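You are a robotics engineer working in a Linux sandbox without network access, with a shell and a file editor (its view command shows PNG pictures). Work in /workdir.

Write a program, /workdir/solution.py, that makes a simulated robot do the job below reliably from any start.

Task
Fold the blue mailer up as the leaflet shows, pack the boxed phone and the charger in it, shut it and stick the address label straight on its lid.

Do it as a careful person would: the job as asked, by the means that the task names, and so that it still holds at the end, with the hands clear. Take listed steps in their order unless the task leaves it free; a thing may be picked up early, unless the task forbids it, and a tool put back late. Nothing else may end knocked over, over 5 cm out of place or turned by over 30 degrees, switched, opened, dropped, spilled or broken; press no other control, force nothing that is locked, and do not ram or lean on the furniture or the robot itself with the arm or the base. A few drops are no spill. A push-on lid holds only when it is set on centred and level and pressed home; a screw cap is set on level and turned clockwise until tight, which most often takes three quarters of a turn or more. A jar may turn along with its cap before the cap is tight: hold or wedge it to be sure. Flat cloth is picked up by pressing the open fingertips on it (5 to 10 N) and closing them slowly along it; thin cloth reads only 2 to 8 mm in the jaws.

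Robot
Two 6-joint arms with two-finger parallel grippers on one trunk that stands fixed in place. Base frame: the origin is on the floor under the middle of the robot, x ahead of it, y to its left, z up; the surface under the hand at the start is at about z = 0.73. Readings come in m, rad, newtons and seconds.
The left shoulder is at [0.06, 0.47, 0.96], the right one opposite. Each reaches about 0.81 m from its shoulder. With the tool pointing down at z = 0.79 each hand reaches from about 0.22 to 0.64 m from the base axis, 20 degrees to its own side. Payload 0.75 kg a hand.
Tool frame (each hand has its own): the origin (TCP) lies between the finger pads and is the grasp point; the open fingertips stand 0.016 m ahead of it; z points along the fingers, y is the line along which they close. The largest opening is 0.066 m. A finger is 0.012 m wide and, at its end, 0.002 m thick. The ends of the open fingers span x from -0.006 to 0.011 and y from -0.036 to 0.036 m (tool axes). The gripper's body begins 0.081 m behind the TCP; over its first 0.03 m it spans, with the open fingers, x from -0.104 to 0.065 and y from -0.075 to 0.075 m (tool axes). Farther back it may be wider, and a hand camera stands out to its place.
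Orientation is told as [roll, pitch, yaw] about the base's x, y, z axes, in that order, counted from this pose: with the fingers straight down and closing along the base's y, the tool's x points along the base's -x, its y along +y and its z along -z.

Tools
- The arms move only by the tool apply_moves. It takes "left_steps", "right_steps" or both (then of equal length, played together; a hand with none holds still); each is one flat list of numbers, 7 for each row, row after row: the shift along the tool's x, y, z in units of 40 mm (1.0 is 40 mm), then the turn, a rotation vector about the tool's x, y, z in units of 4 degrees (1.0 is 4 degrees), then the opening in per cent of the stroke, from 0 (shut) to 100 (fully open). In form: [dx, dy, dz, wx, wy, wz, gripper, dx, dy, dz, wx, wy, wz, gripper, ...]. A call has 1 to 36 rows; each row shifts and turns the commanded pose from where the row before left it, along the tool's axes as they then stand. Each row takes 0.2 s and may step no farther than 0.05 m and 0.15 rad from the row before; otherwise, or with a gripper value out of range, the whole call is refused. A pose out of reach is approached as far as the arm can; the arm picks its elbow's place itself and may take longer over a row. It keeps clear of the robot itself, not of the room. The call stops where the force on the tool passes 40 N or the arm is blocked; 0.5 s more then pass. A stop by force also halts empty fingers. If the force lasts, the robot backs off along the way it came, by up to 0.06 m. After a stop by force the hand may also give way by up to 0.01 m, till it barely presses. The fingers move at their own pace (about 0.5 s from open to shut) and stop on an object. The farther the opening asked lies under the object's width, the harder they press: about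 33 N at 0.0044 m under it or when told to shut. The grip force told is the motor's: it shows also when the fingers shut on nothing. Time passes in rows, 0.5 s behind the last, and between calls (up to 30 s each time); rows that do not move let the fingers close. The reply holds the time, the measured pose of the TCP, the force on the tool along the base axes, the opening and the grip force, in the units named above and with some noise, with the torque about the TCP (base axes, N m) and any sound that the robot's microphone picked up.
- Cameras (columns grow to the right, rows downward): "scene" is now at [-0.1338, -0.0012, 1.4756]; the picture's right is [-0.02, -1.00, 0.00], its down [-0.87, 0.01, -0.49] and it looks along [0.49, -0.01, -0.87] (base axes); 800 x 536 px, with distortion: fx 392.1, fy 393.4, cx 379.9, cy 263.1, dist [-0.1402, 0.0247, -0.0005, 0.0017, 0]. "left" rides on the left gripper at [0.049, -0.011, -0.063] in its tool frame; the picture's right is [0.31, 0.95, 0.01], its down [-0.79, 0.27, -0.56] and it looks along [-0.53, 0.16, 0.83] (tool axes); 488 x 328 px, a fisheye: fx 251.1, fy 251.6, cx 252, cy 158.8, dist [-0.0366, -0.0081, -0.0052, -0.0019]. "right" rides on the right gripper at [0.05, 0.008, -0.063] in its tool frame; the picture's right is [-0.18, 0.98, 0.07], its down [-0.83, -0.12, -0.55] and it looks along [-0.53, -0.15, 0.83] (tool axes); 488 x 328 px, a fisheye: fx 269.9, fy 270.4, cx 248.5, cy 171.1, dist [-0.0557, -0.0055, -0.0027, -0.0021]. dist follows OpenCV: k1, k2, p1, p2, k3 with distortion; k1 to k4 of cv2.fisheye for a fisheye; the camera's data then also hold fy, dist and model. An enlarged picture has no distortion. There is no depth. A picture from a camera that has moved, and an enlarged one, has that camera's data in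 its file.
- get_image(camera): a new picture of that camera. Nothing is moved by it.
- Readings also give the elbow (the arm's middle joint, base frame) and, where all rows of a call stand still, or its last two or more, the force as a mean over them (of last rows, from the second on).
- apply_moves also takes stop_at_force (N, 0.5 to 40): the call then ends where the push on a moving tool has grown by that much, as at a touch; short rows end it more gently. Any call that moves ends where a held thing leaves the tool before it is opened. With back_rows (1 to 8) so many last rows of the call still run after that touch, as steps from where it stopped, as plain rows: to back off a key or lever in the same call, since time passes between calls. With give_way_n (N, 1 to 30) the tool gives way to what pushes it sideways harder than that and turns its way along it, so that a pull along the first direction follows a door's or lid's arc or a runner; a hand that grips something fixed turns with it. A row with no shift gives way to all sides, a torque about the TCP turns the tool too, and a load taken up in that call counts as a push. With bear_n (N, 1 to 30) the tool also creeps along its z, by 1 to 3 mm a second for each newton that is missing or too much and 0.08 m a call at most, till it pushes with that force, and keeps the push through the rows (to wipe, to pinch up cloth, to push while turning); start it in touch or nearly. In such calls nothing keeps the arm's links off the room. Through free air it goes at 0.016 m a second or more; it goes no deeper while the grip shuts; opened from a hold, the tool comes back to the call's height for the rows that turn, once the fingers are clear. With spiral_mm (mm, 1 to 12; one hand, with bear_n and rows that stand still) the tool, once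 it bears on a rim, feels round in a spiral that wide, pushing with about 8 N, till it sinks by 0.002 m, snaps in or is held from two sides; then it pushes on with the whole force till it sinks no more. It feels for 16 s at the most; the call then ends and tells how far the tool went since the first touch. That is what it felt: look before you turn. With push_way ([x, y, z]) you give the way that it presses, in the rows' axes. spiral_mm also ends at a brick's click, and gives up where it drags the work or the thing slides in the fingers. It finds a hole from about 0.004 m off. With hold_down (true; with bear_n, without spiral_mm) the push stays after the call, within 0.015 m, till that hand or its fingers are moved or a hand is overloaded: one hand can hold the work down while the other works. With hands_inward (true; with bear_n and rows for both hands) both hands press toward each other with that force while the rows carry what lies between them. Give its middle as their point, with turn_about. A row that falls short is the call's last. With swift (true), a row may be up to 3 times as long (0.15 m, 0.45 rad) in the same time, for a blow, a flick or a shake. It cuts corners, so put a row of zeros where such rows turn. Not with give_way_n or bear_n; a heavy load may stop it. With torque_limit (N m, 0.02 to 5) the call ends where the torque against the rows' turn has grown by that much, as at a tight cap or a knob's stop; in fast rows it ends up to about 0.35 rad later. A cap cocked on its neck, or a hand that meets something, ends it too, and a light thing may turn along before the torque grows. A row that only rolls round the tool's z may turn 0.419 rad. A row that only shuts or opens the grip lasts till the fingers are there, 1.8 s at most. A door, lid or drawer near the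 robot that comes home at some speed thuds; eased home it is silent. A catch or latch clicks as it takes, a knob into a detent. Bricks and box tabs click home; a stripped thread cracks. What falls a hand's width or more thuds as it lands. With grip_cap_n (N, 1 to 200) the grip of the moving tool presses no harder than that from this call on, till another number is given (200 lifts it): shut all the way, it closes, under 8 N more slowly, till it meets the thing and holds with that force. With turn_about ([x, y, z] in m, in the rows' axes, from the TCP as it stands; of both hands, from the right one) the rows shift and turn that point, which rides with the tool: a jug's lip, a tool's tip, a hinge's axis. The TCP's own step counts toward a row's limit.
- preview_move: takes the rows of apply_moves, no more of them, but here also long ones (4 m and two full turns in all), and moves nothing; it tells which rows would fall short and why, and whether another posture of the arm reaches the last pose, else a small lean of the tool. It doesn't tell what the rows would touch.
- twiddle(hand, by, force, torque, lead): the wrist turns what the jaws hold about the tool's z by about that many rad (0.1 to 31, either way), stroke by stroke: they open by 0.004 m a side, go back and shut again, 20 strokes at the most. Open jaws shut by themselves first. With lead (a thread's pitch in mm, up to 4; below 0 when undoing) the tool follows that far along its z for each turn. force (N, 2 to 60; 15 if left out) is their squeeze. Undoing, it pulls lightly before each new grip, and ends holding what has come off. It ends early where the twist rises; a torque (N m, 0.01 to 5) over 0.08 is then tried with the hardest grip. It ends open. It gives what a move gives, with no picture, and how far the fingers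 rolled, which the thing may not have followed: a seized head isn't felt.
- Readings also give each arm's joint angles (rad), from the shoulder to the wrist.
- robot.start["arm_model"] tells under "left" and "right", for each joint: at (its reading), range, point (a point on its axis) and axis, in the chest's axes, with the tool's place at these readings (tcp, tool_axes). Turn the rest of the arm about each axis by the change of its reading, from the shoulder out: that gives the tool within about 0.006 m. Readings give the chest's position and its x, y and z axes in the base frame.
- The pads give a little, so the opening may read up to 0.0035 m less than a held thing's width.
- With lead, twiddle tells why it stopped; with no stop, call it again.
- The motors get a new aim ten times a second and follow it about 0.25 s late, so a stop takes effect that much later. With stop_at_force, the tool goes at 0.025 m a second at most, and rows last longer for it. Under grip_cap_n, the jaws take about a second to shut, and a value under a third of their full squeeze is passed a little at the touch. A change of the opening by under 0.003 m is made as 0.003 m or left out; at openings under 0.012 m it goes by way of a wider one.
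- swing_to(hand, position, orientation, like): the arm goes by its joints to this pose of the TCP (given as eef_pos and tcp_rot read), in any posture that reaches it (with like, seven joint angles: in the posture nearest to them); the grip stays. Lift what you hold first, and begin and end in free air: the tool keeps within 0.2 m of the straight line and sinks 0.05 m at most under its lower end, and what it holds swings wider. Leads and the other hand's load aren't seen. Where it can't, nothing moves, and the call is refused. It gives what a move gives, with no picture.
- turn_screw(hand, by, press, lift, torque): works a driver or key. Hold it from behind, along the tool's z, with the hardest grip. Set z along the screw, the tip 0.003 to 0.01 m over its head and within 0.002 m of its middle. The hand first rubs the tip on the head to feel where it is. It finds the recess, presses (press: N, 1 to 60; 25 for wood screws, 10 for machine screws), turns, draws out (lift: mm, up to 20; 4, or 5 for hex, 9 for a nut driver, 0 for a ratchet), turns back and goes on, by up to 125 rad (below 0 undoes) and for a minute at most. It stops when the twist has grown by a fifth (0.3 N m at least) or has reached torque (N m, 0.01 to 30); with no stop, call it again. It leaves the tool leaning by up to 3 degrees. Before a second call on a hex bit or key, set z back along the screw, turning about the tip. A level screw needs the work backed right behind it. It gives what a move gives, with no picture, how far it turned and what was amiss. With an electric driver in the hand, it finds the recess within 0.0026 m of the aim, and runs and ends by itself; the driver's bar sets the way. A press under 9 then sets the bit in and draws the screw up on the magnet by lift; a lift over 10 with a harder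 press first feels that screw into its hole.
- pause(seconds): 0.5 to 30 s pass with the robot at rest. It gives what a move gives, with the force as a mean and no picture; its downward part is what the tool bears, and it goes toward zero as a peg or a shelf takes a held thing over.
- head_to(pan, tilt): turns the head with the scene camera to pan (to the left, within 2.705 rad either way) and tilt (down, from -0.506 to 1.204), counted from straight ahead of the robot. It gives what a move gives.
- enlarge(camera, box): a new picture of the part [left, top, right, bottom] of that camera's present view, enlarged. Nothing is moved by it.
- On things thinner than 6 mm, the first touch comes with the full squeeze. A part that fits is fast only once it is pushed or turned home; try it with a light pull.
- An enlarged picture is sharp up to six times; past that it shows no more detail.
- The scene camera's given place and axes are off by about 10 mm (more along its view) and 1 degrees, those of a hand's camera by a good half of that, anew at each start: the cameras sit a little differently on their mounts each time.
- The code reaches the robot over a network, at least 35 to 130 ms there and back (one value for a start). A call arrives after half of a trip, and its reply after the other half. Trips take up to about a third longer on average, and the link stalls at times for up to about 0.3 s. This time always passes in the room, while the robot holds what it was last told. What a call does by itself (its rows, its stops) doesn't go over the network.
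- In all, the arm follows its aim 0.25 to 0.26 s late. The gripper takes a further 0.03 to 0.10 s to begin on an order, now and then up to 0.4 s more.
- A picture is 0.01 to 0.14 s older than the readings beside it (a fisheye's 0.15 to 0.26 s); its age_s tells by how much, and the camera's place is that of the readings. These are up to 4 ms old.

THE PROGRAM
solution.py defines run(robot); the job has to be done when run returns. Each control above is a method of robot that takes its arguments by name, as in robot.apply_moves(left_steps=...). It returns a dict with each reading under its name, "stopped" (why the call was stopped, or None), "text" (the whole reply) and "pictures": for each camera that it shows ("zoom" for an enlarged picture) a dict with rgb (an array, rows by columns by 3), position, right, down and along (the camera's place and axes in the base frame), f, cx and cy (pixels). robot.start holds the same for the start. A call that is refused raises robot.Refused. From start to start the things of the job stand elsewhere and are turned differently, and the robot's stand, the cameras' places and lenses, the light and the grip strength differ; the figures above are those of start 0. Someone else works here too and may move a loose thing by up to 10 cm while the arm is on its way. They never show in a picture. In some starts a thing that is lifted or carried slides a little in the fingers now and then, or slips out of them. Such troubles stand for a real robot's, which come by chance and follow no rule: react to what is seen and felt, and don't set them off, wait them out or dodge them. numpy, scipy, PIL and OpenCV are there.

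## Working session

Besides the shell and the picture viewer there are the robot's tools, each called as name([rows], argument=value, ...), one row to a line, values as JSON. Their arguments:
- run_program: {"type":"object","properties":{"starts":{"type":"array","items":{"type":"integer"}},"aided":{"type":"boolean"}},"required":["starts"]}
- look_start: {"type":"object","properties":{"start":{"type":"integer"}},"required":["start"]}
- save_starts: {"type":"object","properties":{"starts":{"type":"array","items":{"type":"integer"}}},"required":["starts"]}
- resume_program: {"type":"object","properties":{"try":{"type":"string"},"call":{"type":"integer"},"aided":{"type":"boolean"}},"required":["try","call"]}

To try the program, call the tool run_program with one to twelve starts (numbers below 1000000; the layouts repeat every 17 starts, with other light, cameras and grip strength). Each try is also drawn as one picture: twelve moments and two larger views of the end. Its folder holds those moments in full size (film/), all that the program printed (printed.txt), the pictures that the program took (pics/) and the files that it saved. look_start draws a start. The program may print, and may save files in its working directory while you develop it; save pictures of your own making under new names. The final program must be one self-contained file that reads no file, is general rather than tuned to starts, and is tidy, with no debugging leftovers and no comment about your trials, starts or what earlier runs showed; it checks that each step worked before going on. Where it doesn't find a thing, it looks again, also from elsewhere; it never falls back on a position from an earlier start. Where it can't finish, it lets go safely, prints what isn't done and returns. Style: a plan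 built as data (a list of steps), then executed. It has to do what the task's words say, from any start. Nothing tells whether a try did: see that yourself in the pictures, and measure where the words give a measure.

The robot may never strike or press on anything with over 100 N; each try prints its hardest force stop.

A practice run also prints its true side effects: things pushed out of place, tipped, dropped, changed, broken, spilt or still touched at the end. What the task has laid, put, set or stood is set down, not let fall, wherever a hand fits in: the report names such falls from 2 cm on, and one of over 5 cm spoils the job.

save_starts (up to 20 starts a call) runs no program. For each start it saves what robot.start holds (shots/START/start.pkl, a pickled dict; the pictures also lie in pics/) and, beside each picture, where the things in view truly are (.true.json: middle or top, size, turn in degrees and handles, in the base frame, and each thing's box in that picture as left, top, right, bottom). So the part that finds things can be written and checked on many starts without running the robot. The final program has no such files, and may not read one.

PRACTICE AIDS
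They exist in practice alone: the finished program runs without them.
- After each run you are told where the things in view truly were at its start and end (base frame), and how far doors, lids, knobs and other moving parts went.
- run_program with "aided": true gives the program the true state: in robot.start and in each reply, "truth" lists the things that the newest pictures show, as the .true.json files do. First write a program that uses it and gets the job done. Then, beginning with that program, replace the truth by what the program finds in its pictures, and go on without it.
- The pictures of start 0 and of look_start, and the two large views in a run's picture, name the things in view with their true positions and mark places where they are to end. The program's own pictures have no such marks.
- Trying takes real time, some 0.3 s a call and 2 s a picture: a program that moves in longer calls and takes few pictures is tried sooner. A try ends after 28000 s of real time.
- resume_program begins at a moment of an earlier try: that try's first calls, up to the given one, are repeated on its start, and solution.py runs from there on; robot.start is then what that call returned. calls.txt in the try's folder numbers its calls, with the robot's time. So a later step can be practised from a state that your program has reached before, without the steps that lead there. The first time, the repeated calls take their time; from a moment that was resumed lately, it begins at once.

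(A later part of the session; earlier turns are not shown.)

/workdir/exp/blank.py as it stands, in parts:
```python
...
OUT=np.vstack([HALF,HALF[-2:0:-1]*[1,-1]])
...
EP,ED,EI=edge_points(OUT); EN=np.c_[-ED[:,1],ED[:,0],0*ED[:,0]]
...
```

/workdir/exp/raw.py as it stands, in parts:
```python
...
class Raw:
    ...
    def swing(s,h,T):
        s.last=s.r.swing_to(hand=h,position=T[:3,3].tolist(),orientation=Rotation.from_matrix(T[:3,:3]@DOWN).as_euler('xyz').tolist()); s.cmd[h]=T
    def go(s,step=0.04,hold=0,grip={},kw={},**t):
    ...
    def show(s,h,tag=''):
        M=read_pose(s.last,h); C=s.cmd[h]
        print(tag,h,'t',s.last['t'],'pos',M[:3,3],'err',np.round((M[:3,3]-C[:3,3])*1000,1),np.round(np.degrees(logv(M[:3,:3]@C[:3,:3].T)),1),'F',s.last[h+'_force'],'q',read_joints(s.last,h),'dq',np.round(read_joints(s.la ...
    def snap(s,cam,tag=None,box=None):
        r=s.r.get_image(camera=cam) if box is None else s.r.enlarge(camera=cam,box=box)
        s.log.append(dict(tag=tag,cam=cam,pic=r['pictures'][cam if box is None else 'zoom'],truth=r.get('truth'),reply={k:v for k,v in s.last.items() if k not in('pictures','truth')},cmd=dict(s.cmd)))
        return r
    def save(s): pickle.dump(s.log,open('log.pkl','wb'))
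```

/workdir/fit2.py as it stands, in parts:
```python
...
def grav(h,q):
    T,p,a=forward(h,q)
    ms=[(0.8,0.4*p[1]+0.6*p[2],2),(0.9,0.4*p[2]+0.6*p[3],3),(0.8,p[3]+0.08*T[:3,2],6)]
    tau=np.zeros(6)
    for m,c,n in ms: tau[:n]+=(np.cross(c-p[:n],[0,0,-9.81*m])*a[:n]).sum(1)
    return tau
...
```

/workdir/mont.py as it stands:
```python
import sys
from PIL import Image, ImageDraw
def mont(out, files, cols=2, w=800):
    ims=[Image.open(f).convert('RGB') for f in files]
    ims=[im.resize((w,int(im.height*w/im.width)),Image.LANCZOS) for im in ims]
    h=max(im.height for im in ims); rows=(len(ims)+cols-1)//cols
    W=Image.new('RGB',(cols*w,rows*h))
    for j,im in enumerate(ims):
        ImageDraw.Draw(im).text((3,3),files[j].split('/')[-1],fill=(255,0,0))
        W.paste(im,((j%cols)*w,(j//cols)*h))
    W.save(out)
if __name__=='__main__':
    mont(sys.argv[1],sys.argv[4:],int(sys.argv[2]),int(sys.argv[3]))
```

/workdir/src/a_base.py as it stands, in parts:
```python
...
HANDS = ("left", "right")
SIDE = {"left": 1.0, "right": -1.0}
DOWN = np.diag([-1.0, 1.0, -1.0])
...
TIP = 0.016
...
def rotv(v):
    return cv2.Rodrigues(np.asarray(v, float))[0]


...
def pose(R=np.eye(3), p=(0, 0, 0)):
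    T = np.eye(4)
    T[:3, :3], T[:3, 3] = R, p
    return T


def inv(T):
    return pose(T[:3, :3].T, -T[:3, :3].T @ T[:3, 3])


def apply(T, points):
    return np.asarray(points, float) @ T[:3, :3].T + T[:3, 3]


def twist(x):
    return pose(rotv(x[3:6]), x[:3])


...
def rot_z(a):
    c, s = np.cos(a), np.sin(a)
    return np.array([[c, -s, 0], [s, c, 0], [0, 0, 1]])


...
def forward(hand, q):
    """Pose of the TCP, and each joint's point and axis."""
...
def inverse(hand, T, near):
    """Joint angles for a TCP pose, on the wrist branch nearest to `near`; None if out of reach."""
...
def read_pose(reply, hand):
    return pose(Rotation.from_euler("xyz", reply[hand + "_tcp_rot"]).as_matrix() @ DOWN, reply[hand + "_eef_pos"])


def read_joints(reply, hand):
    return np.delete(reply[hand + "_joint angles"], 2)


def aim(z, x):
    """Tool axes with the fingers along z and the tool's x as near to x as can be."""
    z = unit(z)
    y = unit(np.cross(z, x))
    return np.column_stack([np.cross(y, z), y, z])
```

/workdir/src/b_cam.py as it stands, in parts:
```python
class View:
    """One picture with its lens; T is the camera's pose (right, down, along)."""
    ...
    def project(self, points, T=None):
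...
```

```bash
cd /workdir; cat > fit3.py <<'E'
exec(open('fit2.py').read().split('for d in sys')[0])
DS=[pickle.load(open(d+'/fit.pkl','rb')) for d in sys.argv[1:]]
A=[l for D in DS for l in D]
for l in A:
    h=l['hand'];v=View.__new__(View); v.__dict__=l['v']; l['V']=v; l['tau']=grav(h,l['q']); l['qq']=inverse(h,l['H'],l['q']); l['M']=inv(l['H'])@v.T
    l['dq']=l['qq']-inverse(h,l['cmd'],l['q'])
nE=len(OUT); EJ=np.minimum(EI,nE-1-EI); ids=sorted(set(EJ)); 
def r1(l,x,e):
    i,u,n=l['ms']; return ((l['V'].project(EP[i]+EN[i]*e[EJ[i],None],l['T']@twist(x))-u)*n).sum(1)
e=np.zeros(nE)
for it in range(6):
    Hs=np.zeros((nE,nE)); g=np.zeros(nE); al=[]
    for l in A:
        r=least_squares(lambda x:r1(l,x,e),np.zeros(6),loss='cauchy',f_scale=0.4,x_scale=0.01); l['T']=l['T']@twist(r.x)
        f=r1(l,np.zeros(6),e); al.append(f); w=1/np.sqrt(1+(f/0.4)**2)
        J=np.column_stack([(r1(l,np.eye(6)[k]*1e-6,e)-f)/1e-6 for k in range(6)])*w[:,None]
        Je=np.zeros((len(f),nE)); Je[np.arange(len(f)),EJ[l['ms'][0]]]=(r1(l,np.zeros(6),e+1e-6)-f)/1e-6*w
        Je-=J@np.linalg.lstsq(J,Je,rcond=None)[0]; Hs+=Je.T@Je; g+=Je.T@(f*w)
    k=(0.3/0.0003)**2; e-=np.linalg.solve(Hs+k*np.eye(nE),g+k*e)
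print(np.median(abs(np.concatenate(al))))
for i in ids: print(OUT[i]*1000,OUT[i+1]*1000,'%.2f'%(e[i]*1000),end='; ')
print()
for D in DS:
  for h in HANDS:
    S=[l for l in D if l['hand']==h]; N=len(S)
    sig=np.radians([0.25,0.05,0.05,0.1,0.1,0.1])
    def cam(x,j):
        l=S[j]; return inv(l['B'])@forward(h,l['qq']+x[:6]+x[12+6*j:18+6*j])[0]@l['M']@twist(x[6:12])
    def res(x):
        return np.concatenate([((l['V'].project((EP+EN*e[EJ,None])[l['ms'][0]],cam(x,j))-l['ms'][1])*l['ms'][2]).sum(1) for j,l in enumerate(S)]+[x[:12]/0.02,x[12:]/np.tile(sig,N)*0.5])
    r=least_squares(res,np.zeros(12+6*N),loss='soft_l1',f_scale=1,x_scale=0.01,max_nfev=12); x=r.x
    E=np.array([apply(l['T'],inv(l['M'])[:3,3])-apply(cam(x,j),inv(l['M'])[:3,3]) for j,l in enumerate(S)])*1000
    print(h,'med %.2f'%np.median(abs(r.fun)),'off',np.degrees(x[:6]),'cam',x[6:9]*1000,np.degrees(x[9:12]),'std',np.degrees(x[12:].reshape(-1,6).std(0)),np.sqrt((E**2).mean(0)))
    if h=='left':
      for j,l in enumerate(S[:16]): print('  ',np.degrees(x[12+6*j:18+6*j]),'mv',np.sign(l['q']-S[j-1]['q']).astype(int),'tau',l['tau'][1:5],'q0',l['q'][0])
E
python3 fit3.py runs/003_start4 runs/003_start8
```

```text
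0.09925389749230856
[-110.   11.] [-110.   90.] -0.46; [-108.5   90. ] [-107.   111.5] -0.98; [-107.   111.5] [-92.5 135.7] -0.46; [-92.5 135.7] [-58.  135.7] 1.02; [-49.3 152.3] [-49. 159.] -0.82; [-49. 159.] [-45.7 215. ] -0.56; [-45.7 215. ] [-10. 215.] 0.02; [ 10. 215.] [ 45.7 215. ] 0.12; [ 45.7 215. ] [ 49. 159.] 0.80; [ 49. 159.] [ 49.3 152.3] 0.46; [ 58.  135.7] [ 92.5 135.7] 1.23; [ 92.5 135.7] [107.  111.5] 0.75; [107.  111.5] [108.5  90. ] 0.37; [110.4  90. ] [110.4  82. ] -0.15; [113.  82.] [117.  94.] 1.24; [117.  94.] [123.  104.5] 1.49; [123.  104.5] [132.5 114.5] 1.22; [132.5 114.5] [143.5 123.5] 0.95; [143.5 123.5] [156.  131.2] 0.92; [156.  131.2] [186.  131.2] 0.56; [186.  131.2] [203.5  82.7] 0.19; [203.5  82.7] [210.   82.7] 0.20; [210.  77.] [242.  77.] 0.72; [242.  77.] [250.   75.3] 0.37; [250.   75.3] [257.   70.7] -0.04; [257.   70.7] [261.8  63.7] -0.26; [261.8  63.7] [263.5  56. ] -0.46; [263.5  56. ] [263.5   0. ] -0.40; 
left med 0.14 off [ 2.07  0.6  -0.39 -4.51 -1.84  0.85] cam [-4.23  4.66 -5.35] [-0.21  0.29 -0.79] std [0.09 0.18 0.11 0.32 0.2  0.29] [0.83 0.86 0.66]
   [-0.12  0.03  0.03  0.18  0.03  0.1 ] mv [ 1 -1  1 -1  1  1] tau [ 8.31  3.45  0.13 -0.03] q0 0.909
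   [ 0.05 -0.13 -0.    0.1  -0.15 -0.01] mv [-1  1 -1  1  1 -1] tau [ 9.39  3.79 -0.4  -0.04] q0 0.609
   [-0.11  0.2  -0.04 -0.46 -0.23  0.31] mv [ 1 -1  1 -1 -1  1] tau [6.94 3.2  0.04 0.26] q0 0.942
   [ 0.05  0.18  0.02 -0.13 -0.04  0.03] mv [-1  1 -1  1  1 -1] tau [ 7.83  3.78 -0.16  0.19] q0 0.937
   [ 0.21 -0.19  0.18 -1.2   0.24  1.13] mv [-1  1 -1 -1 -1 -1] tau [ 8.2   3.75 -0.1   0.29] q0 0.691
   [ 0.17  0.1  -0.2   0.02 -0.23 -0.04] mv [ 1 -1  1  1  1 -1] tau [ 7.    3.09 -0.25 -0.1 ] q0 0.829
   [0.06 0.07 0.03 0.06 0.03 0.11] mv [ 1  1 -1 -1  1  1] tau [ 9.33  4.02 -0.12  0.12] q0 0.859
   [ 0.13  0.5  -0.27  0.07  0.25  0.29] mv [ 1 -1  1 -1 -1  1] tau [7.18 3.5  0.14 0.04] q0 1.073
   [-0.01  0.35 -0.24  0.16  0.2   0.07] mv [ 1  1 -1 -1  1  1] tau [ 8.11  3.7   0.22 -0.04] q0 1.124
   [ 0.08 -0.12  0.02 -0.16  0.08 -0.17] mv [-1  1 -1  1 -1 -1] tau [ 9.38  3.84 -0.39 -0.01] q0 0.604
   [-0.02 -0.12  0.07  0.28 -0.19  0.15] mv [-1 -1  1 -1  1  1] tau [ 8.96  3.65 -0.33 -0.08] q0 0.536
   [-0.1   0.02 -0.01 -0.06 -0.16 -0.06] mv [ 1  1 -1 -1 -1 -1] tau [ 9.42  4.11 -0.2   0.24] q0 0.789
   [ 0.03 -0.01 -0.06 -0.05 -0.42 -0.09] mv [ 1 -1  1  1 -1 -1] tau [ 8.61  3.54 -0.17  0.08] q0 0.799
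   [ 0.01  0.22 -0.06  0.25 -0.39  0.08] mv [ 1 -1 -1 -1  1  1] tau [ 8.19  3.5  -0.09 -0.05] q0 0.941
   [-0.01 -0.08  0.01 -0.01 -0.14  0.14] mv [-1  1 -1  1 -1  1] tau [ 8.99  3.95 -0.23  0.1 ] q0 0.66
   [-0.07 -0.06  0.01 -0.15  0.09 -0.18] mv [ 1  1  1  1 -1 -1] tau [ 9.27  3.82 -0.19  0.18] q0 0.721
right med 0.17 off [ 1.19 -0.47  0.89 -1.42 -2.21 -0.12] cam [-1.89  3.5  -5.15] [0.26 0.36 0.14] std [0.14 0.12 0.12 0.1  0.2  0.16] [0.68 0.67 0.52]
left med 0.12 off [-0.34 -0.05  0.07  1.5  -0.56 -0.89] cam [ -1.66  -1.51 -12.2 ] [-0.12 -0.58  0.51] std [0.07 0.06 0.06 0.07 0.05 0.09] [0.47 0.85 0.37]
   [ 0.02  0.01 -0.04  0.06  0.01  0.04] mv [ 1 -1 -1 -1  1  1] tau [ 7.48  3.22  0.12 -0.03] q0 0.881
   [ 0.07 -0.02  0.04 -0.08 -0.04  0.02] mv [-1  1 -1  1  1 -1] tau [ 8.69  3.58 -0.39 -0.1 ] q0 0.56
   [-0.    0.05 -0.1  -0.02 -0.01  0.03] mv [ 1 -1  1 -1 -1  1] tau [6.13 3.02 0.03 0.26] q0 0.909
   [-0.    0.01 -0.01  0.01 -0.04 -0.04] mv [-1  1 -1  1  1 -1] tau [ 6.94  3.63 -0.16  0.17] q0 0.904
   [ 0.08 -0.11  0.07 -0.14  0.04  0.09] mv [-1  1 -1  1 -1 -1] tau [ 7.51  3.58 -0.11  0.25] q0 0.632
   [-0.02  0.04  0.02  0.   -0.03  0.02] mv [ 1  1 -1 -1  1  1] tau [ 9.48  3.87 -0.06 -0.04] q0 0.911
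   [ 0.06  0.   -0.09  0.12 -0.04 -0.03] mv [-1 -1  1  1 -1 -1] tau [ 6.17  2.87 -0.24 -0.16] q0 0.785
   [ 0.01  0.03  0.01 -0.05 -0.05  0.02] mv [ 1  1 -1 -1  1  1] tau [ 8.41  3.9  -0.12  0.11] q0 0.831
   [ 0.02  0.15 -0.17 -0.07 -0.04  0.16] mv [ 1 -1  1 -1 -1  1] tau [6.25 3.36 0.13 0.04] q0 1.056
   [-0.16  0.07  0.03  0.12 -0.04 -0.07] mv [-1  1 -1  1  1  1] tau [ 9.57  3.77 -0.16 -0.17] q0 0.96
   [-0.17  0.03  0.04  0.11 -0.01 -0.15] mv [-1 -1  1  1 -1  1] tau [ 9.58  3.78 -0.19 -0.11] q0 0.93
   [-0.09  0.03 -0.03  0.02 -0.06  0.06] mv [ 1 -1  1 -1 -1 -1] tau [ 7.31  3.49  0.21 -0.06] q0 1.117
   [-0.02 -0.03  0.01 -0.07  0.15 -0.24] mv [-1  1 -1  1 -1 -1] tau [ 8.63  3.62 -0.37 -0.07] q0 0.548
   [ 0.08 -0.04  0.07 -0.02  0.01  0.05] mv [-1 -1  1 -1  1  1] tau [ 8.26  3.47 -0.32 -0.12] q0 0.473
   [-0.02 -0.01  0.03 -0.03  0.02 -0.02] mv [ 1 -1 -1 -1 -1 -1] tau [ 8.57  3.88 -0.2   0.19] q0 0.752
   [ 0.02 -0.04 -0.02  0.03  0.05 -0.02] mv [ 1 -1  1  1 -1 -1] tau [ 7.81  3.28 -0.17 -0.04] q0 0.757
right med 0.14 off [-0.69  0.15 -0.39  1.64  0.91 -0.5 ] cam [0.66 3.25 9.76] [-0.02  0.76 -0.1 ] std [0.06 0.07 0.04 0.08 0.07 0.1 ] [0.56 0.74 0.56]
```

```bash
cd /workdir; cat > exp/e2.py <<'E'
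def run(robot):
    import sys; sys.stdout=open('out.txt','w',buffering=1)
    b=Raw(robot); D=[]
    def rec(tag): D.append((tag,{k:v for k,v in b.last.items() if k not in('pictures','truth','text')},dict(b.cmd)))
    z0=[t for t in robot.start['truth'] if t['name']=='blue mailer'][0]['foot_top_z'][0]
    home={h:pose(DOWN,(0.33,0.14*SIDE[h],0.86)) for h in HANDS}
    for h in HANDS: b.swing(h,home[h])
    rng=np.random.default_rng(2)
    def off(d,w=(0,0,0)): return {h:pose(rotv(np.array(w)*[SIDE[h],1,SIDE[h]])@DOWN,home[h][:3,3]+np.array(d)*[1,SIDE[h],1]) for h in HANDS}
    for z in list(range(0,48,4))+list(range(48,-10,-4)):
        b.go(**off((0,0,z/1000))); rec('z')
    b.go(**off((0,0,0.04))); rec('up')
    for i in range(4): b.last=robot.pause(seconds=0.5*3**i); rec('wait')
    d=np.zeros(3); w=np.zeros(3)
    for i in range(70):
        k=rng.choice([0.1,0.3,1]); d=np.clip(d+k*rng.normal(0,0.04,3),[-0.05,-0.03,-0.04],[0.12,0.15,0.05]); w=np.clip(w+k*rng.normal(0,0.15,3),[-0.3,-0.2,-0.5],[0,0.1,0.5])
        b.go(step=0.015,**off(d,w)); rec('rnd')
    b.go(**off((0,0.1,0.05)))
    for z in [0.06]+list(np.arange(0.03,-0.04,-0.005))+list(np.arange(-0.04,0.06,0.01)):
        b.go(step=0.01,left=pose(DOWN,(0.3,0.33,z0+TIP+z))); rec('press'); b.show('left','%.3f'%z)
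    b.go(left=pose(DOWN,(0.33,0.3,0.95)))
    b.swing('right',pose(aim((0.1,1,-0.05),(-0.5,0,0.87)),(0.25,0.0,1.05))); b.go(right=b.cmd['right'],hold=4,grip={'right':0})
    b.snap('scene')
    v=View(b.log[-1]['pic']); u=v.project(b.cmd['right'][:3,3]+[0,-0.06,0])
    b.snap('scene','f',[int(u[0]-80),int(u[1]-60),int(u[0]+80),int(u[1]+60)])
    b.go(right=b.cmd['right'],hold=4,grip={'right':100}); b.snap('scene','f',[int(u[0]-80),int(u[1]-60),int(u[0]+80),int(u[1]+60)])
    b.go(right=b.cmd['right']@pose(rot_z(np.pi/2*(1 if b.last["right joints allow a turn about the tool's z of"][0]>1.7 else -1))),hold=3); b.snap('scene','f',[int(u[0]-100),int(u[1]-80),int(u[0]+100),int(u[1]+80)])
    b.save(); pickle.dump(D,open('D.pkl','wb'))
    robot.head_to(pan=0,tilt=-0.4)
E
cat src/a_base.py src/b_cam.py exp/raw.py exp/e2.py > solution.py
```

```text
(no output)
```

run_program(starts=[4], aided=true)

```text
start 4: the program ran to its end; ended at 160 s after 141 calls; force stops 3, the hardest at 54 N; side effects: none; picture: runs/004_start4/film.png
truly, at the start (base frame, m): blue mailer middle [0.355, -0.042, 0.727], turned -88.0 degrees; boxed phone middle [0.532, 0.398, 0.734], turned 56.0 degrees; blue mailer inside top [0.359, -0.042, 0.728], turned -88.0 degrees; charger middle [0.443, 0.217, 0.734], turned -104.0 degrees; address label middle [0.49, -0.326, 0.801], turned -93.0 degrees; blue mailer right outer wall middle [0.36, -0.165, 0.727], turned to -0.0 degrees (shut 90.0, open 0.0); blue mailer right wall top middle [0.362, -0.198, 0.727], turned to -0.0 degrees (shut 90.0, open 0.0); blue mailer right back ear middle [0.439, -0.151, 0.727], turned to 0.0 degrees (shut 90.0, open 0.0); blue mailer right inner wall middle [0.363, -0.23,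 0.727], turned to -0.0 degrees (shut 90.0, open 0.0); blue mailer right front ear middle [0.28, -0.158, 0.727], turned to -0.0 degrees (shut 90.0, open 0.0); blue mailer back wall middle [0.436, -0.039, 0.727], turned to -0.0 degrees (shut 90.0, open 0.0); blue mailer right lid wing middle [0.52, -0.139, 0.727], turned to 0.0 degrees (shut 90.0, open 0.0); blue mailer left inner wall middle [0.348, 0.146, 0.727], turned to -0.0 degrees (shut 90.0, open 0.0); blue mailer front wall middle [0.275, -0.045, 0.727], turned to 0.0 degrees (shut 90.0, open 0.0); blue mailer left wall top middle [0.349, 0.114, 0.727], turned to -0.0 degrees (shut 90.0, open 0.0); blue mailer lid middle [0.516, -0.036, 0.727], turned to -0.0 degrees (shut 90.0, open 0.0)
truly, at the end (base frame, m): blue mailer middle [0.355, -0.042, 0.727], turned -88.0 degrees; boxed phone middle [0.532, 0.398, 0.734], turned 56.0 degrees; blue mailer inside top [0.359, -0.042, 0.728], turned -88.0 degrees; charger middle [0.443, 0.217, 0.734], turned -104.0 degrees; address label middle [0.49, -0.326, 0.801], turned -93.0 degrees; blue mailer left inner wall middle [0.348, 0.146, 0.727], turned to -0.0 degrees (shut 90.0, open 0.0); blue mailer front wall middle [0.275, -0.045, 0.727], turned to 0.0 degrees (shut 90.0, open 0.0); blue mailer left front ear middle [0.271, 0.067, 0.727], turned to -0.0 degrees (shut 90.0, open 0.0); blue mailer left wall top middle [0.349, 0.114, 0.727], turned to -0.0 degrees (shut 90.0, open 0.0); blue mailer left outer wall middle [0.351, 0.081, 0.727], turned to -0.0 degrees (shut 90.0, open 0.0); blue mailer right front ear middle [0.28, -0.158, 0.727], turned to -0.0 degrees (shut 90.0, open 0.0); grey lead middle [0.371, 0.526, 0.728]; blue mailer left back ear middle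 [0.43, 0.073, 0.727], turned to 0.0 degrees (shut 90.0, open 0.0); blue mailer back wall middle [0.436, -0.039, 0.727], turned to -0.0 degrees (shut 90.0, open 0.0); small grey plug middle [0.507, 0.484, 0.729], turned -122.0 degrees; blue mailer right outer wall middle [0.36, -0.165, 0.727], turned to -0.0 degrees (shut 90.0, open 0.0)
truly, parts that move: blue mailer right outer wall turns from 90 (shut) to 0 (open) degrees: -0 at the start, -0 to -0 on the way, -0 at the end; blue mailer right wall top turns from 90 (shut) to 0 (open) degrees: -0 at the start, -0 to -0 on the way, -0 at the end; blue mailer right back ear turns from 90 (shut) to 0 (open) degrees: 0 at the start, 0 to 0 on the way, 0 at the end; blue mailer right inner wall turns from 90 (shut) to 0 (open) degrees: -0 at the start, -0 to -0 on the way, -0 at the end; blue mailer right front ear turns from 90 (shut) to 0 (open) degrees: -0 at the start, -0 to -0 on the way, -0 at the end; blue mailer back wall turns from 90 (shut) to 0 (open) degrees: -0 at the start, -0 to -0 on the way, -0 at the end; blue mailer right lid wing turns from 90 (shut) to 0 (open) degrees: 0 at the start, 0 to 0 on the way, 0 at the end; blue mailer left inner wall turns from 90 (shut) to 0 (open) degrees: -0 at the start, -0 to -0 on the way, -0 at the end
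```

```bash
cd /workdir; R=runs/004_start4; cut -c1-210 $R/out.txt | sed 's/q \[.*dq/dq/' | head -24; cat > fit4.py <<'E'
exec(open('fit2.py').read().split('for d in sys')[0])
np.set_printoptions(precision=1)
D=pickle.load(open(sys.argv[1]+'/D.pkl','rb'))
for h in HANDS:
    Q=np.array([inverse(h,read_pose(r,h),read_joints(r,h)) for t,r,c in D]); C=np.array([inverse(h,c[h],read_joints(r,h)) for t,r,c in D]); tag=np.array([d[0] for d in D])
    if h=='right':
        print([ (round((c[h][2,3]-0.86)*1000),round((r[h+'_eef_pos'][2]-0.86)*1000,1)) for t,r,c in D if t in('z','up','wait')])
    idx=np.where(tag=='rnd')[0]; G=np.array([grav(h,q) for q in Q])
    for j in range(6):
        mv=Q[idx,j]-Q[idx-1,j]; e=(Q-C)[idx,j]*1000; g=G[idx,j]
        s=''
        for nm,k in(('big+',mv>0.04),('sm+',(mv>0.004)&(mv<0.04)),('sm-',(mv<-0.004)&(mv>-0.04)),('big-',mv<-0.04)):
            s+=' %s %.1f±%.1f (%d)'%(nm,e[k].mean(),e[k].std(),k.sum())
        k=abs(mv)>0.004; A=np.c_[np.ones(len(mv)),np.sign(mv),g,np.sign(mv)*abs(g)][k]; c=np.linalg.lstsq(A,e[k],rcond=1e-6)[0]
        print(h,j,s,c,'res %.1f'%(A@c-e[k]).std())
E
python3 fit4.py $R;  python3 mont.py pics/a.png 2 800 $(ls $R/pics/*zoom.png) $(ls $R/pics/*scene.png | tail -1)
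```

```text
0.060 left t 123.1 pos [0.3001 0.3283 0.8003] err [ 0.1 -1.7 -0.7] [-0.   0.3  0.1] F [0.6, -1.5, 2.5] dq [ 0.003  0.007 -0.007  0.005  0.004 -0.001]
0.030 left t 124.2 pos [0.3003 0.3286 0.7704] err [ 0.3 -1.4 -0.6] [0.  0.2 0. ] F [1.0, -0.3, 0.8] dq [ 0.001  0.006 -0.007  0.005  0.005 -0.004]
0.025 left t 125.0 pos [0.3002 0.3286 0.7647] err [ 0.2 -1.4 -1.3] [0.  0.3 0. ] F [1.1, -0.7, 2.2] dq [ 0.001  0.007 -0.008  0.005  0.005 -0.004]
0.020 left t 125.8 pos [0.3005 0.3286 0.7608] err [ 0.5 -1.4 -0.2] [0.  0.2 0. ] F [1.6, -1.3, 2.2] dq [ 0.003  0.004 -0.008  0.005  0.006 -0.004]
0.015 left t 126.6 pos [0.3002 0.3289 0.755 ] err [ 0.2 -1.1 -1. ] [0.  0.3 0. ] F [0.2, -1.0, 2.5] dq [ 0.003  0.006 -0.008  0.005  0.005 -0.004]
0.010 left t 127.3 pos [0.3001 0.3288 0.7498] err [ 0.1 -1.2 -1.2] [ 0.   0.3 -0.1] F [1.7, -1.2, 2.4] dq [ 0.003  0.007 -0.007  0.005  0.005 -0.006]
0.005 left t 128.1 pos [0.3    0.3287 0.7444] err [ 0.  -1.3 -1.6] [ 0.   0.2 -0.1] F [0.1, -1.2, 2.6] dq [ 0.003  0.007 -0.007  0.005  0.003 -0.006]
-0.000 left t 128.9 pos [0.3004 0.3286 0.7434] err [ 0.4 -1.4  2.4] [-0.1  0.1 -0.4] F [-3.4, 3.2, 16.9] dq [ 0.003 -0.007 -0.004  0.007  0.013 -0.011]
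-0.005 left t 129.7 pos [0.3009 0.3282 0.7432] err [ 0.9 -1.8  7.2] [-0.2 -0.1 -1.1] F [-10.4, 7.5, 34.3] dq [ 0.003 -0.025 -0.002  0.007  0.026 -0.024]
STOP stopped in row 1 (left hand): the force on the tool passed its limit at 52 N (the readings are from after the stop); the commanded pose is now the measured one
-0.010 left t 130.5 pos [0.301  0.3285 0.7433] err [ 1.  -1.5 12.3] [-0.3 -0.1 -1.8] F [-0.1, 0.9, 7.4] dq [ 0.001 -0.044  0.002  0.009  0.04  -0.039]
-0.015 left t 131.3 pos [0.3011 0.3283 0.7433] err [ 1.1 -1.7 17.3] [-0.3 -0.2 -1.9] F [-5.6, 4.5, 13.0] dq [ 0.001 -0.063  0.004  0.01   0.055 -0.043]
-0.020 left t 132.1 pos [0.302  0.3277 0.7431] err [ 2.  -2.3 22.1] [-0.5 -0.4 -2.9] F [-11.0, 9.0, 32.9] dq [ 0.001 -0.081  0.006  0.012  0.067 -0.06 ]
STOP stopped in row 1 (left hand): the force on the tool passed its limit at 54 N (the readings are from after the stop); the commanded pose is now the measured one
-0.025 left t 133.0 pos [0.3022 0.328  0.7432] err [ 2.2 -2.  27.2] [-0.5 -0.3 -3.3] F [0.0, 3.0, 8.4] dq [-0.001 -0.1    0.009  0.014  0.085 -0.074]
-0.030 left t 133.7 pos [0.3025 0.3277 0.7432] err [ 2.5 -2.3 32.2] [-0.6 -0.4 -3.7] F [-6.7, 5.1, 16.0] dq [-0.001 -0.119  0.012  0.016  0.097 -0.083]
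-0.035 left t 134.5 pos [0.3029 0.3274 0.743 ] err [ 2.9 -2.6 37. ] [-0.7 -0.6 -4.5] F [-12.2, 8.7, 33.1] dq [-0.001 -0.138  0.016  0.017  0.109 -0.097]
STOP stopped in row 1 (left hand): the force on the tool passed its limit at 54 N (the readings are from after the stop); the commanded pose is now the measured one
-0.040 left t 135.4 pos [0.3031 0.3277 0.7431] err [ 3.1 -2.3 42.1] [-0.7 -0.5 -5.1] F [-0.7, 1.9, 8.5] dq [-0.004 -0.157  0.019  0.019  0.125 -0.111]
-0.040 left t 136.2 pos [0.3031 0.3277 0.7431] err [ 3.1 -2.3 42.1] [-0.7 -0.5 -5. ] F [-0.1, 2.6, 8.0] dq [-0.004 -0.157  0.019  0.021  0.125 -0.111]
-0.030 left t 137.2 pos [0.301  0.3289 0.7475] err [ 1.  -1.1 36.5] [-0.5  0.1 -4.8] F [2.2, -0.4, -3.9] dq [-0.004 -0.135  0.012  0.021  0.124 -0.109]
-0.020 left t 138.2 pos [0.3016 0.3289 0.7578] err [ 1.6 -1.1 36.8] [-0.5  0.  -4.8] F [2.1, -2.0, -3.6] dq [-0.004 -0.133  0.004  0.019  0.127 -0.107]
-0.010 left t 139.1 pos [0.3013 0.3288 0.7675] err [ 1.3 -1.2 36.5] [-0.5  0.1 -4.8] F [2.2, -0.6, -3.9] dq [-0.004 -0.131 -0.     0.019  0.129 -0.106]
0.000 left t 140.1 pos [0.3008 0.3293 0.7776] err [ 0.8 -0.7 36.6] [-0.5  0.1 -4.8] F [1.9, -0.6, -2.7] dq [-0.004 -0.131 -0.004  0.017  0.132 -0.106]
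left 0  big+ -3.3±1.6 (8) sm+ -2.9±0.8 (14) sm- 3.8±1.1 (20) big- 4.3±1.1 (10) [ 0.5 -3.5  0.   0. ] res 1.1
left 1  big+ 2.7±2.3 (10) sm+ 3.2±2.8 (15) sm- 39.5±6.3 (12) big- 37.6±4.5 (8) [ -0.2 -11.7   3.1  -1.1] res 1.7
left 2  big+ -3.9±1.8 (16) sm+ -1.8±4.8 (13) sm- 14.1±2.7 (17) big- 16.6±2.9 (16) [-5.3 -0.2  3.5 -2.7] res 3.2
left 3  big+ -6.4±2.8 (14) sm+ -3.0±2.8 (21) sm- 4.7±3.0 (15) big- 3.3±3.6 (13) [ 0.1 -4.8 19.6 23.5] res 3.2
left 4  big+ -7.8±2.6 (14) sm+ -5.8±2.7 (15) sm- 1.7±4.4 (17) big- 4.2±2.2 (15) [-1.7 -4.3 -6.2 -8.2] res 3.3
left 5  big+ -5.1±4.0 (14) sm+ -3.3±3.9 (13) sm- 2.0±3.8 (15) big- 6.2±3.1 (22) [ 0.1 -4.3 -0.  -0. ] res 4.0
[(0, -1.2), (4, -1.4), (8, -1.5), (12, -1.3), (16, -1.3), (20, 0.4), (24, 3.6), (28, 7.2), (32, 11.3), (36, 15.6), (40, 19.5), (44, 23.8), (48, 27.4), (44, 27.5), (40, 27.5), (36, 27.3), (32, 26.1), (28, 24.6), (24, 22.7), (20, 19.5), (16, 15.0), (12, 10.6), (8, 6.3), (4, 3.2), (0, -1.0), (-4, -4.9), (-8, -9.4), (40, 19.7), (40, 20.1), (40, 20.1), (40, 20.1), (40, 20.2)]
right 0  big+ -3.0±2.3 (8) sm+ -1.5±1.2 (15) sm- 3.4±1.6 (22) big- 4.3±1.5 (10) [ 0.8 -2.8  0.   0. ] res 1.7
right 1  big+ 4.8±2.0 (10) sm+ 5.5±1.9 (14) sm- 38.7±6.8 (12) big- 37.9±5.4 (8) [ 1.8 -7.   3.  -1.6] res 1.7
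right 2  big+ -4.6±2.7 (16) sm+ -2.3±3.0 (13) sm- 13.7±2.5 (16) big- 15.4±2.8 (17) [ 0.3 -8.5  1.6 -0.1] res 2.9
right 3  big+ -6.2±2.7 (15) sm+ -2.8±3.6 (17) sm- 2.6±3.8 (15) big- 2.5±3.7 (14) [-0.7 -4.1 18.1 22. ] res 3.6
right 4  big+ -9.0±2.6 (13) sm+ -4.9±4.1 (19) sm- 2.5±4.2 (15) big- 5.3±3.3 (16) [-2.1 -5.2 12.8  0.6] res 3.9
right 5  big+ -3.4±5.2 (15) sm+ -2.1±3.5 (11) sm- 4.6±5.2 (12) big- 5.6±3.8 (24) [ 1.2 -4.1 -0.  -0. ] res 4.4
```

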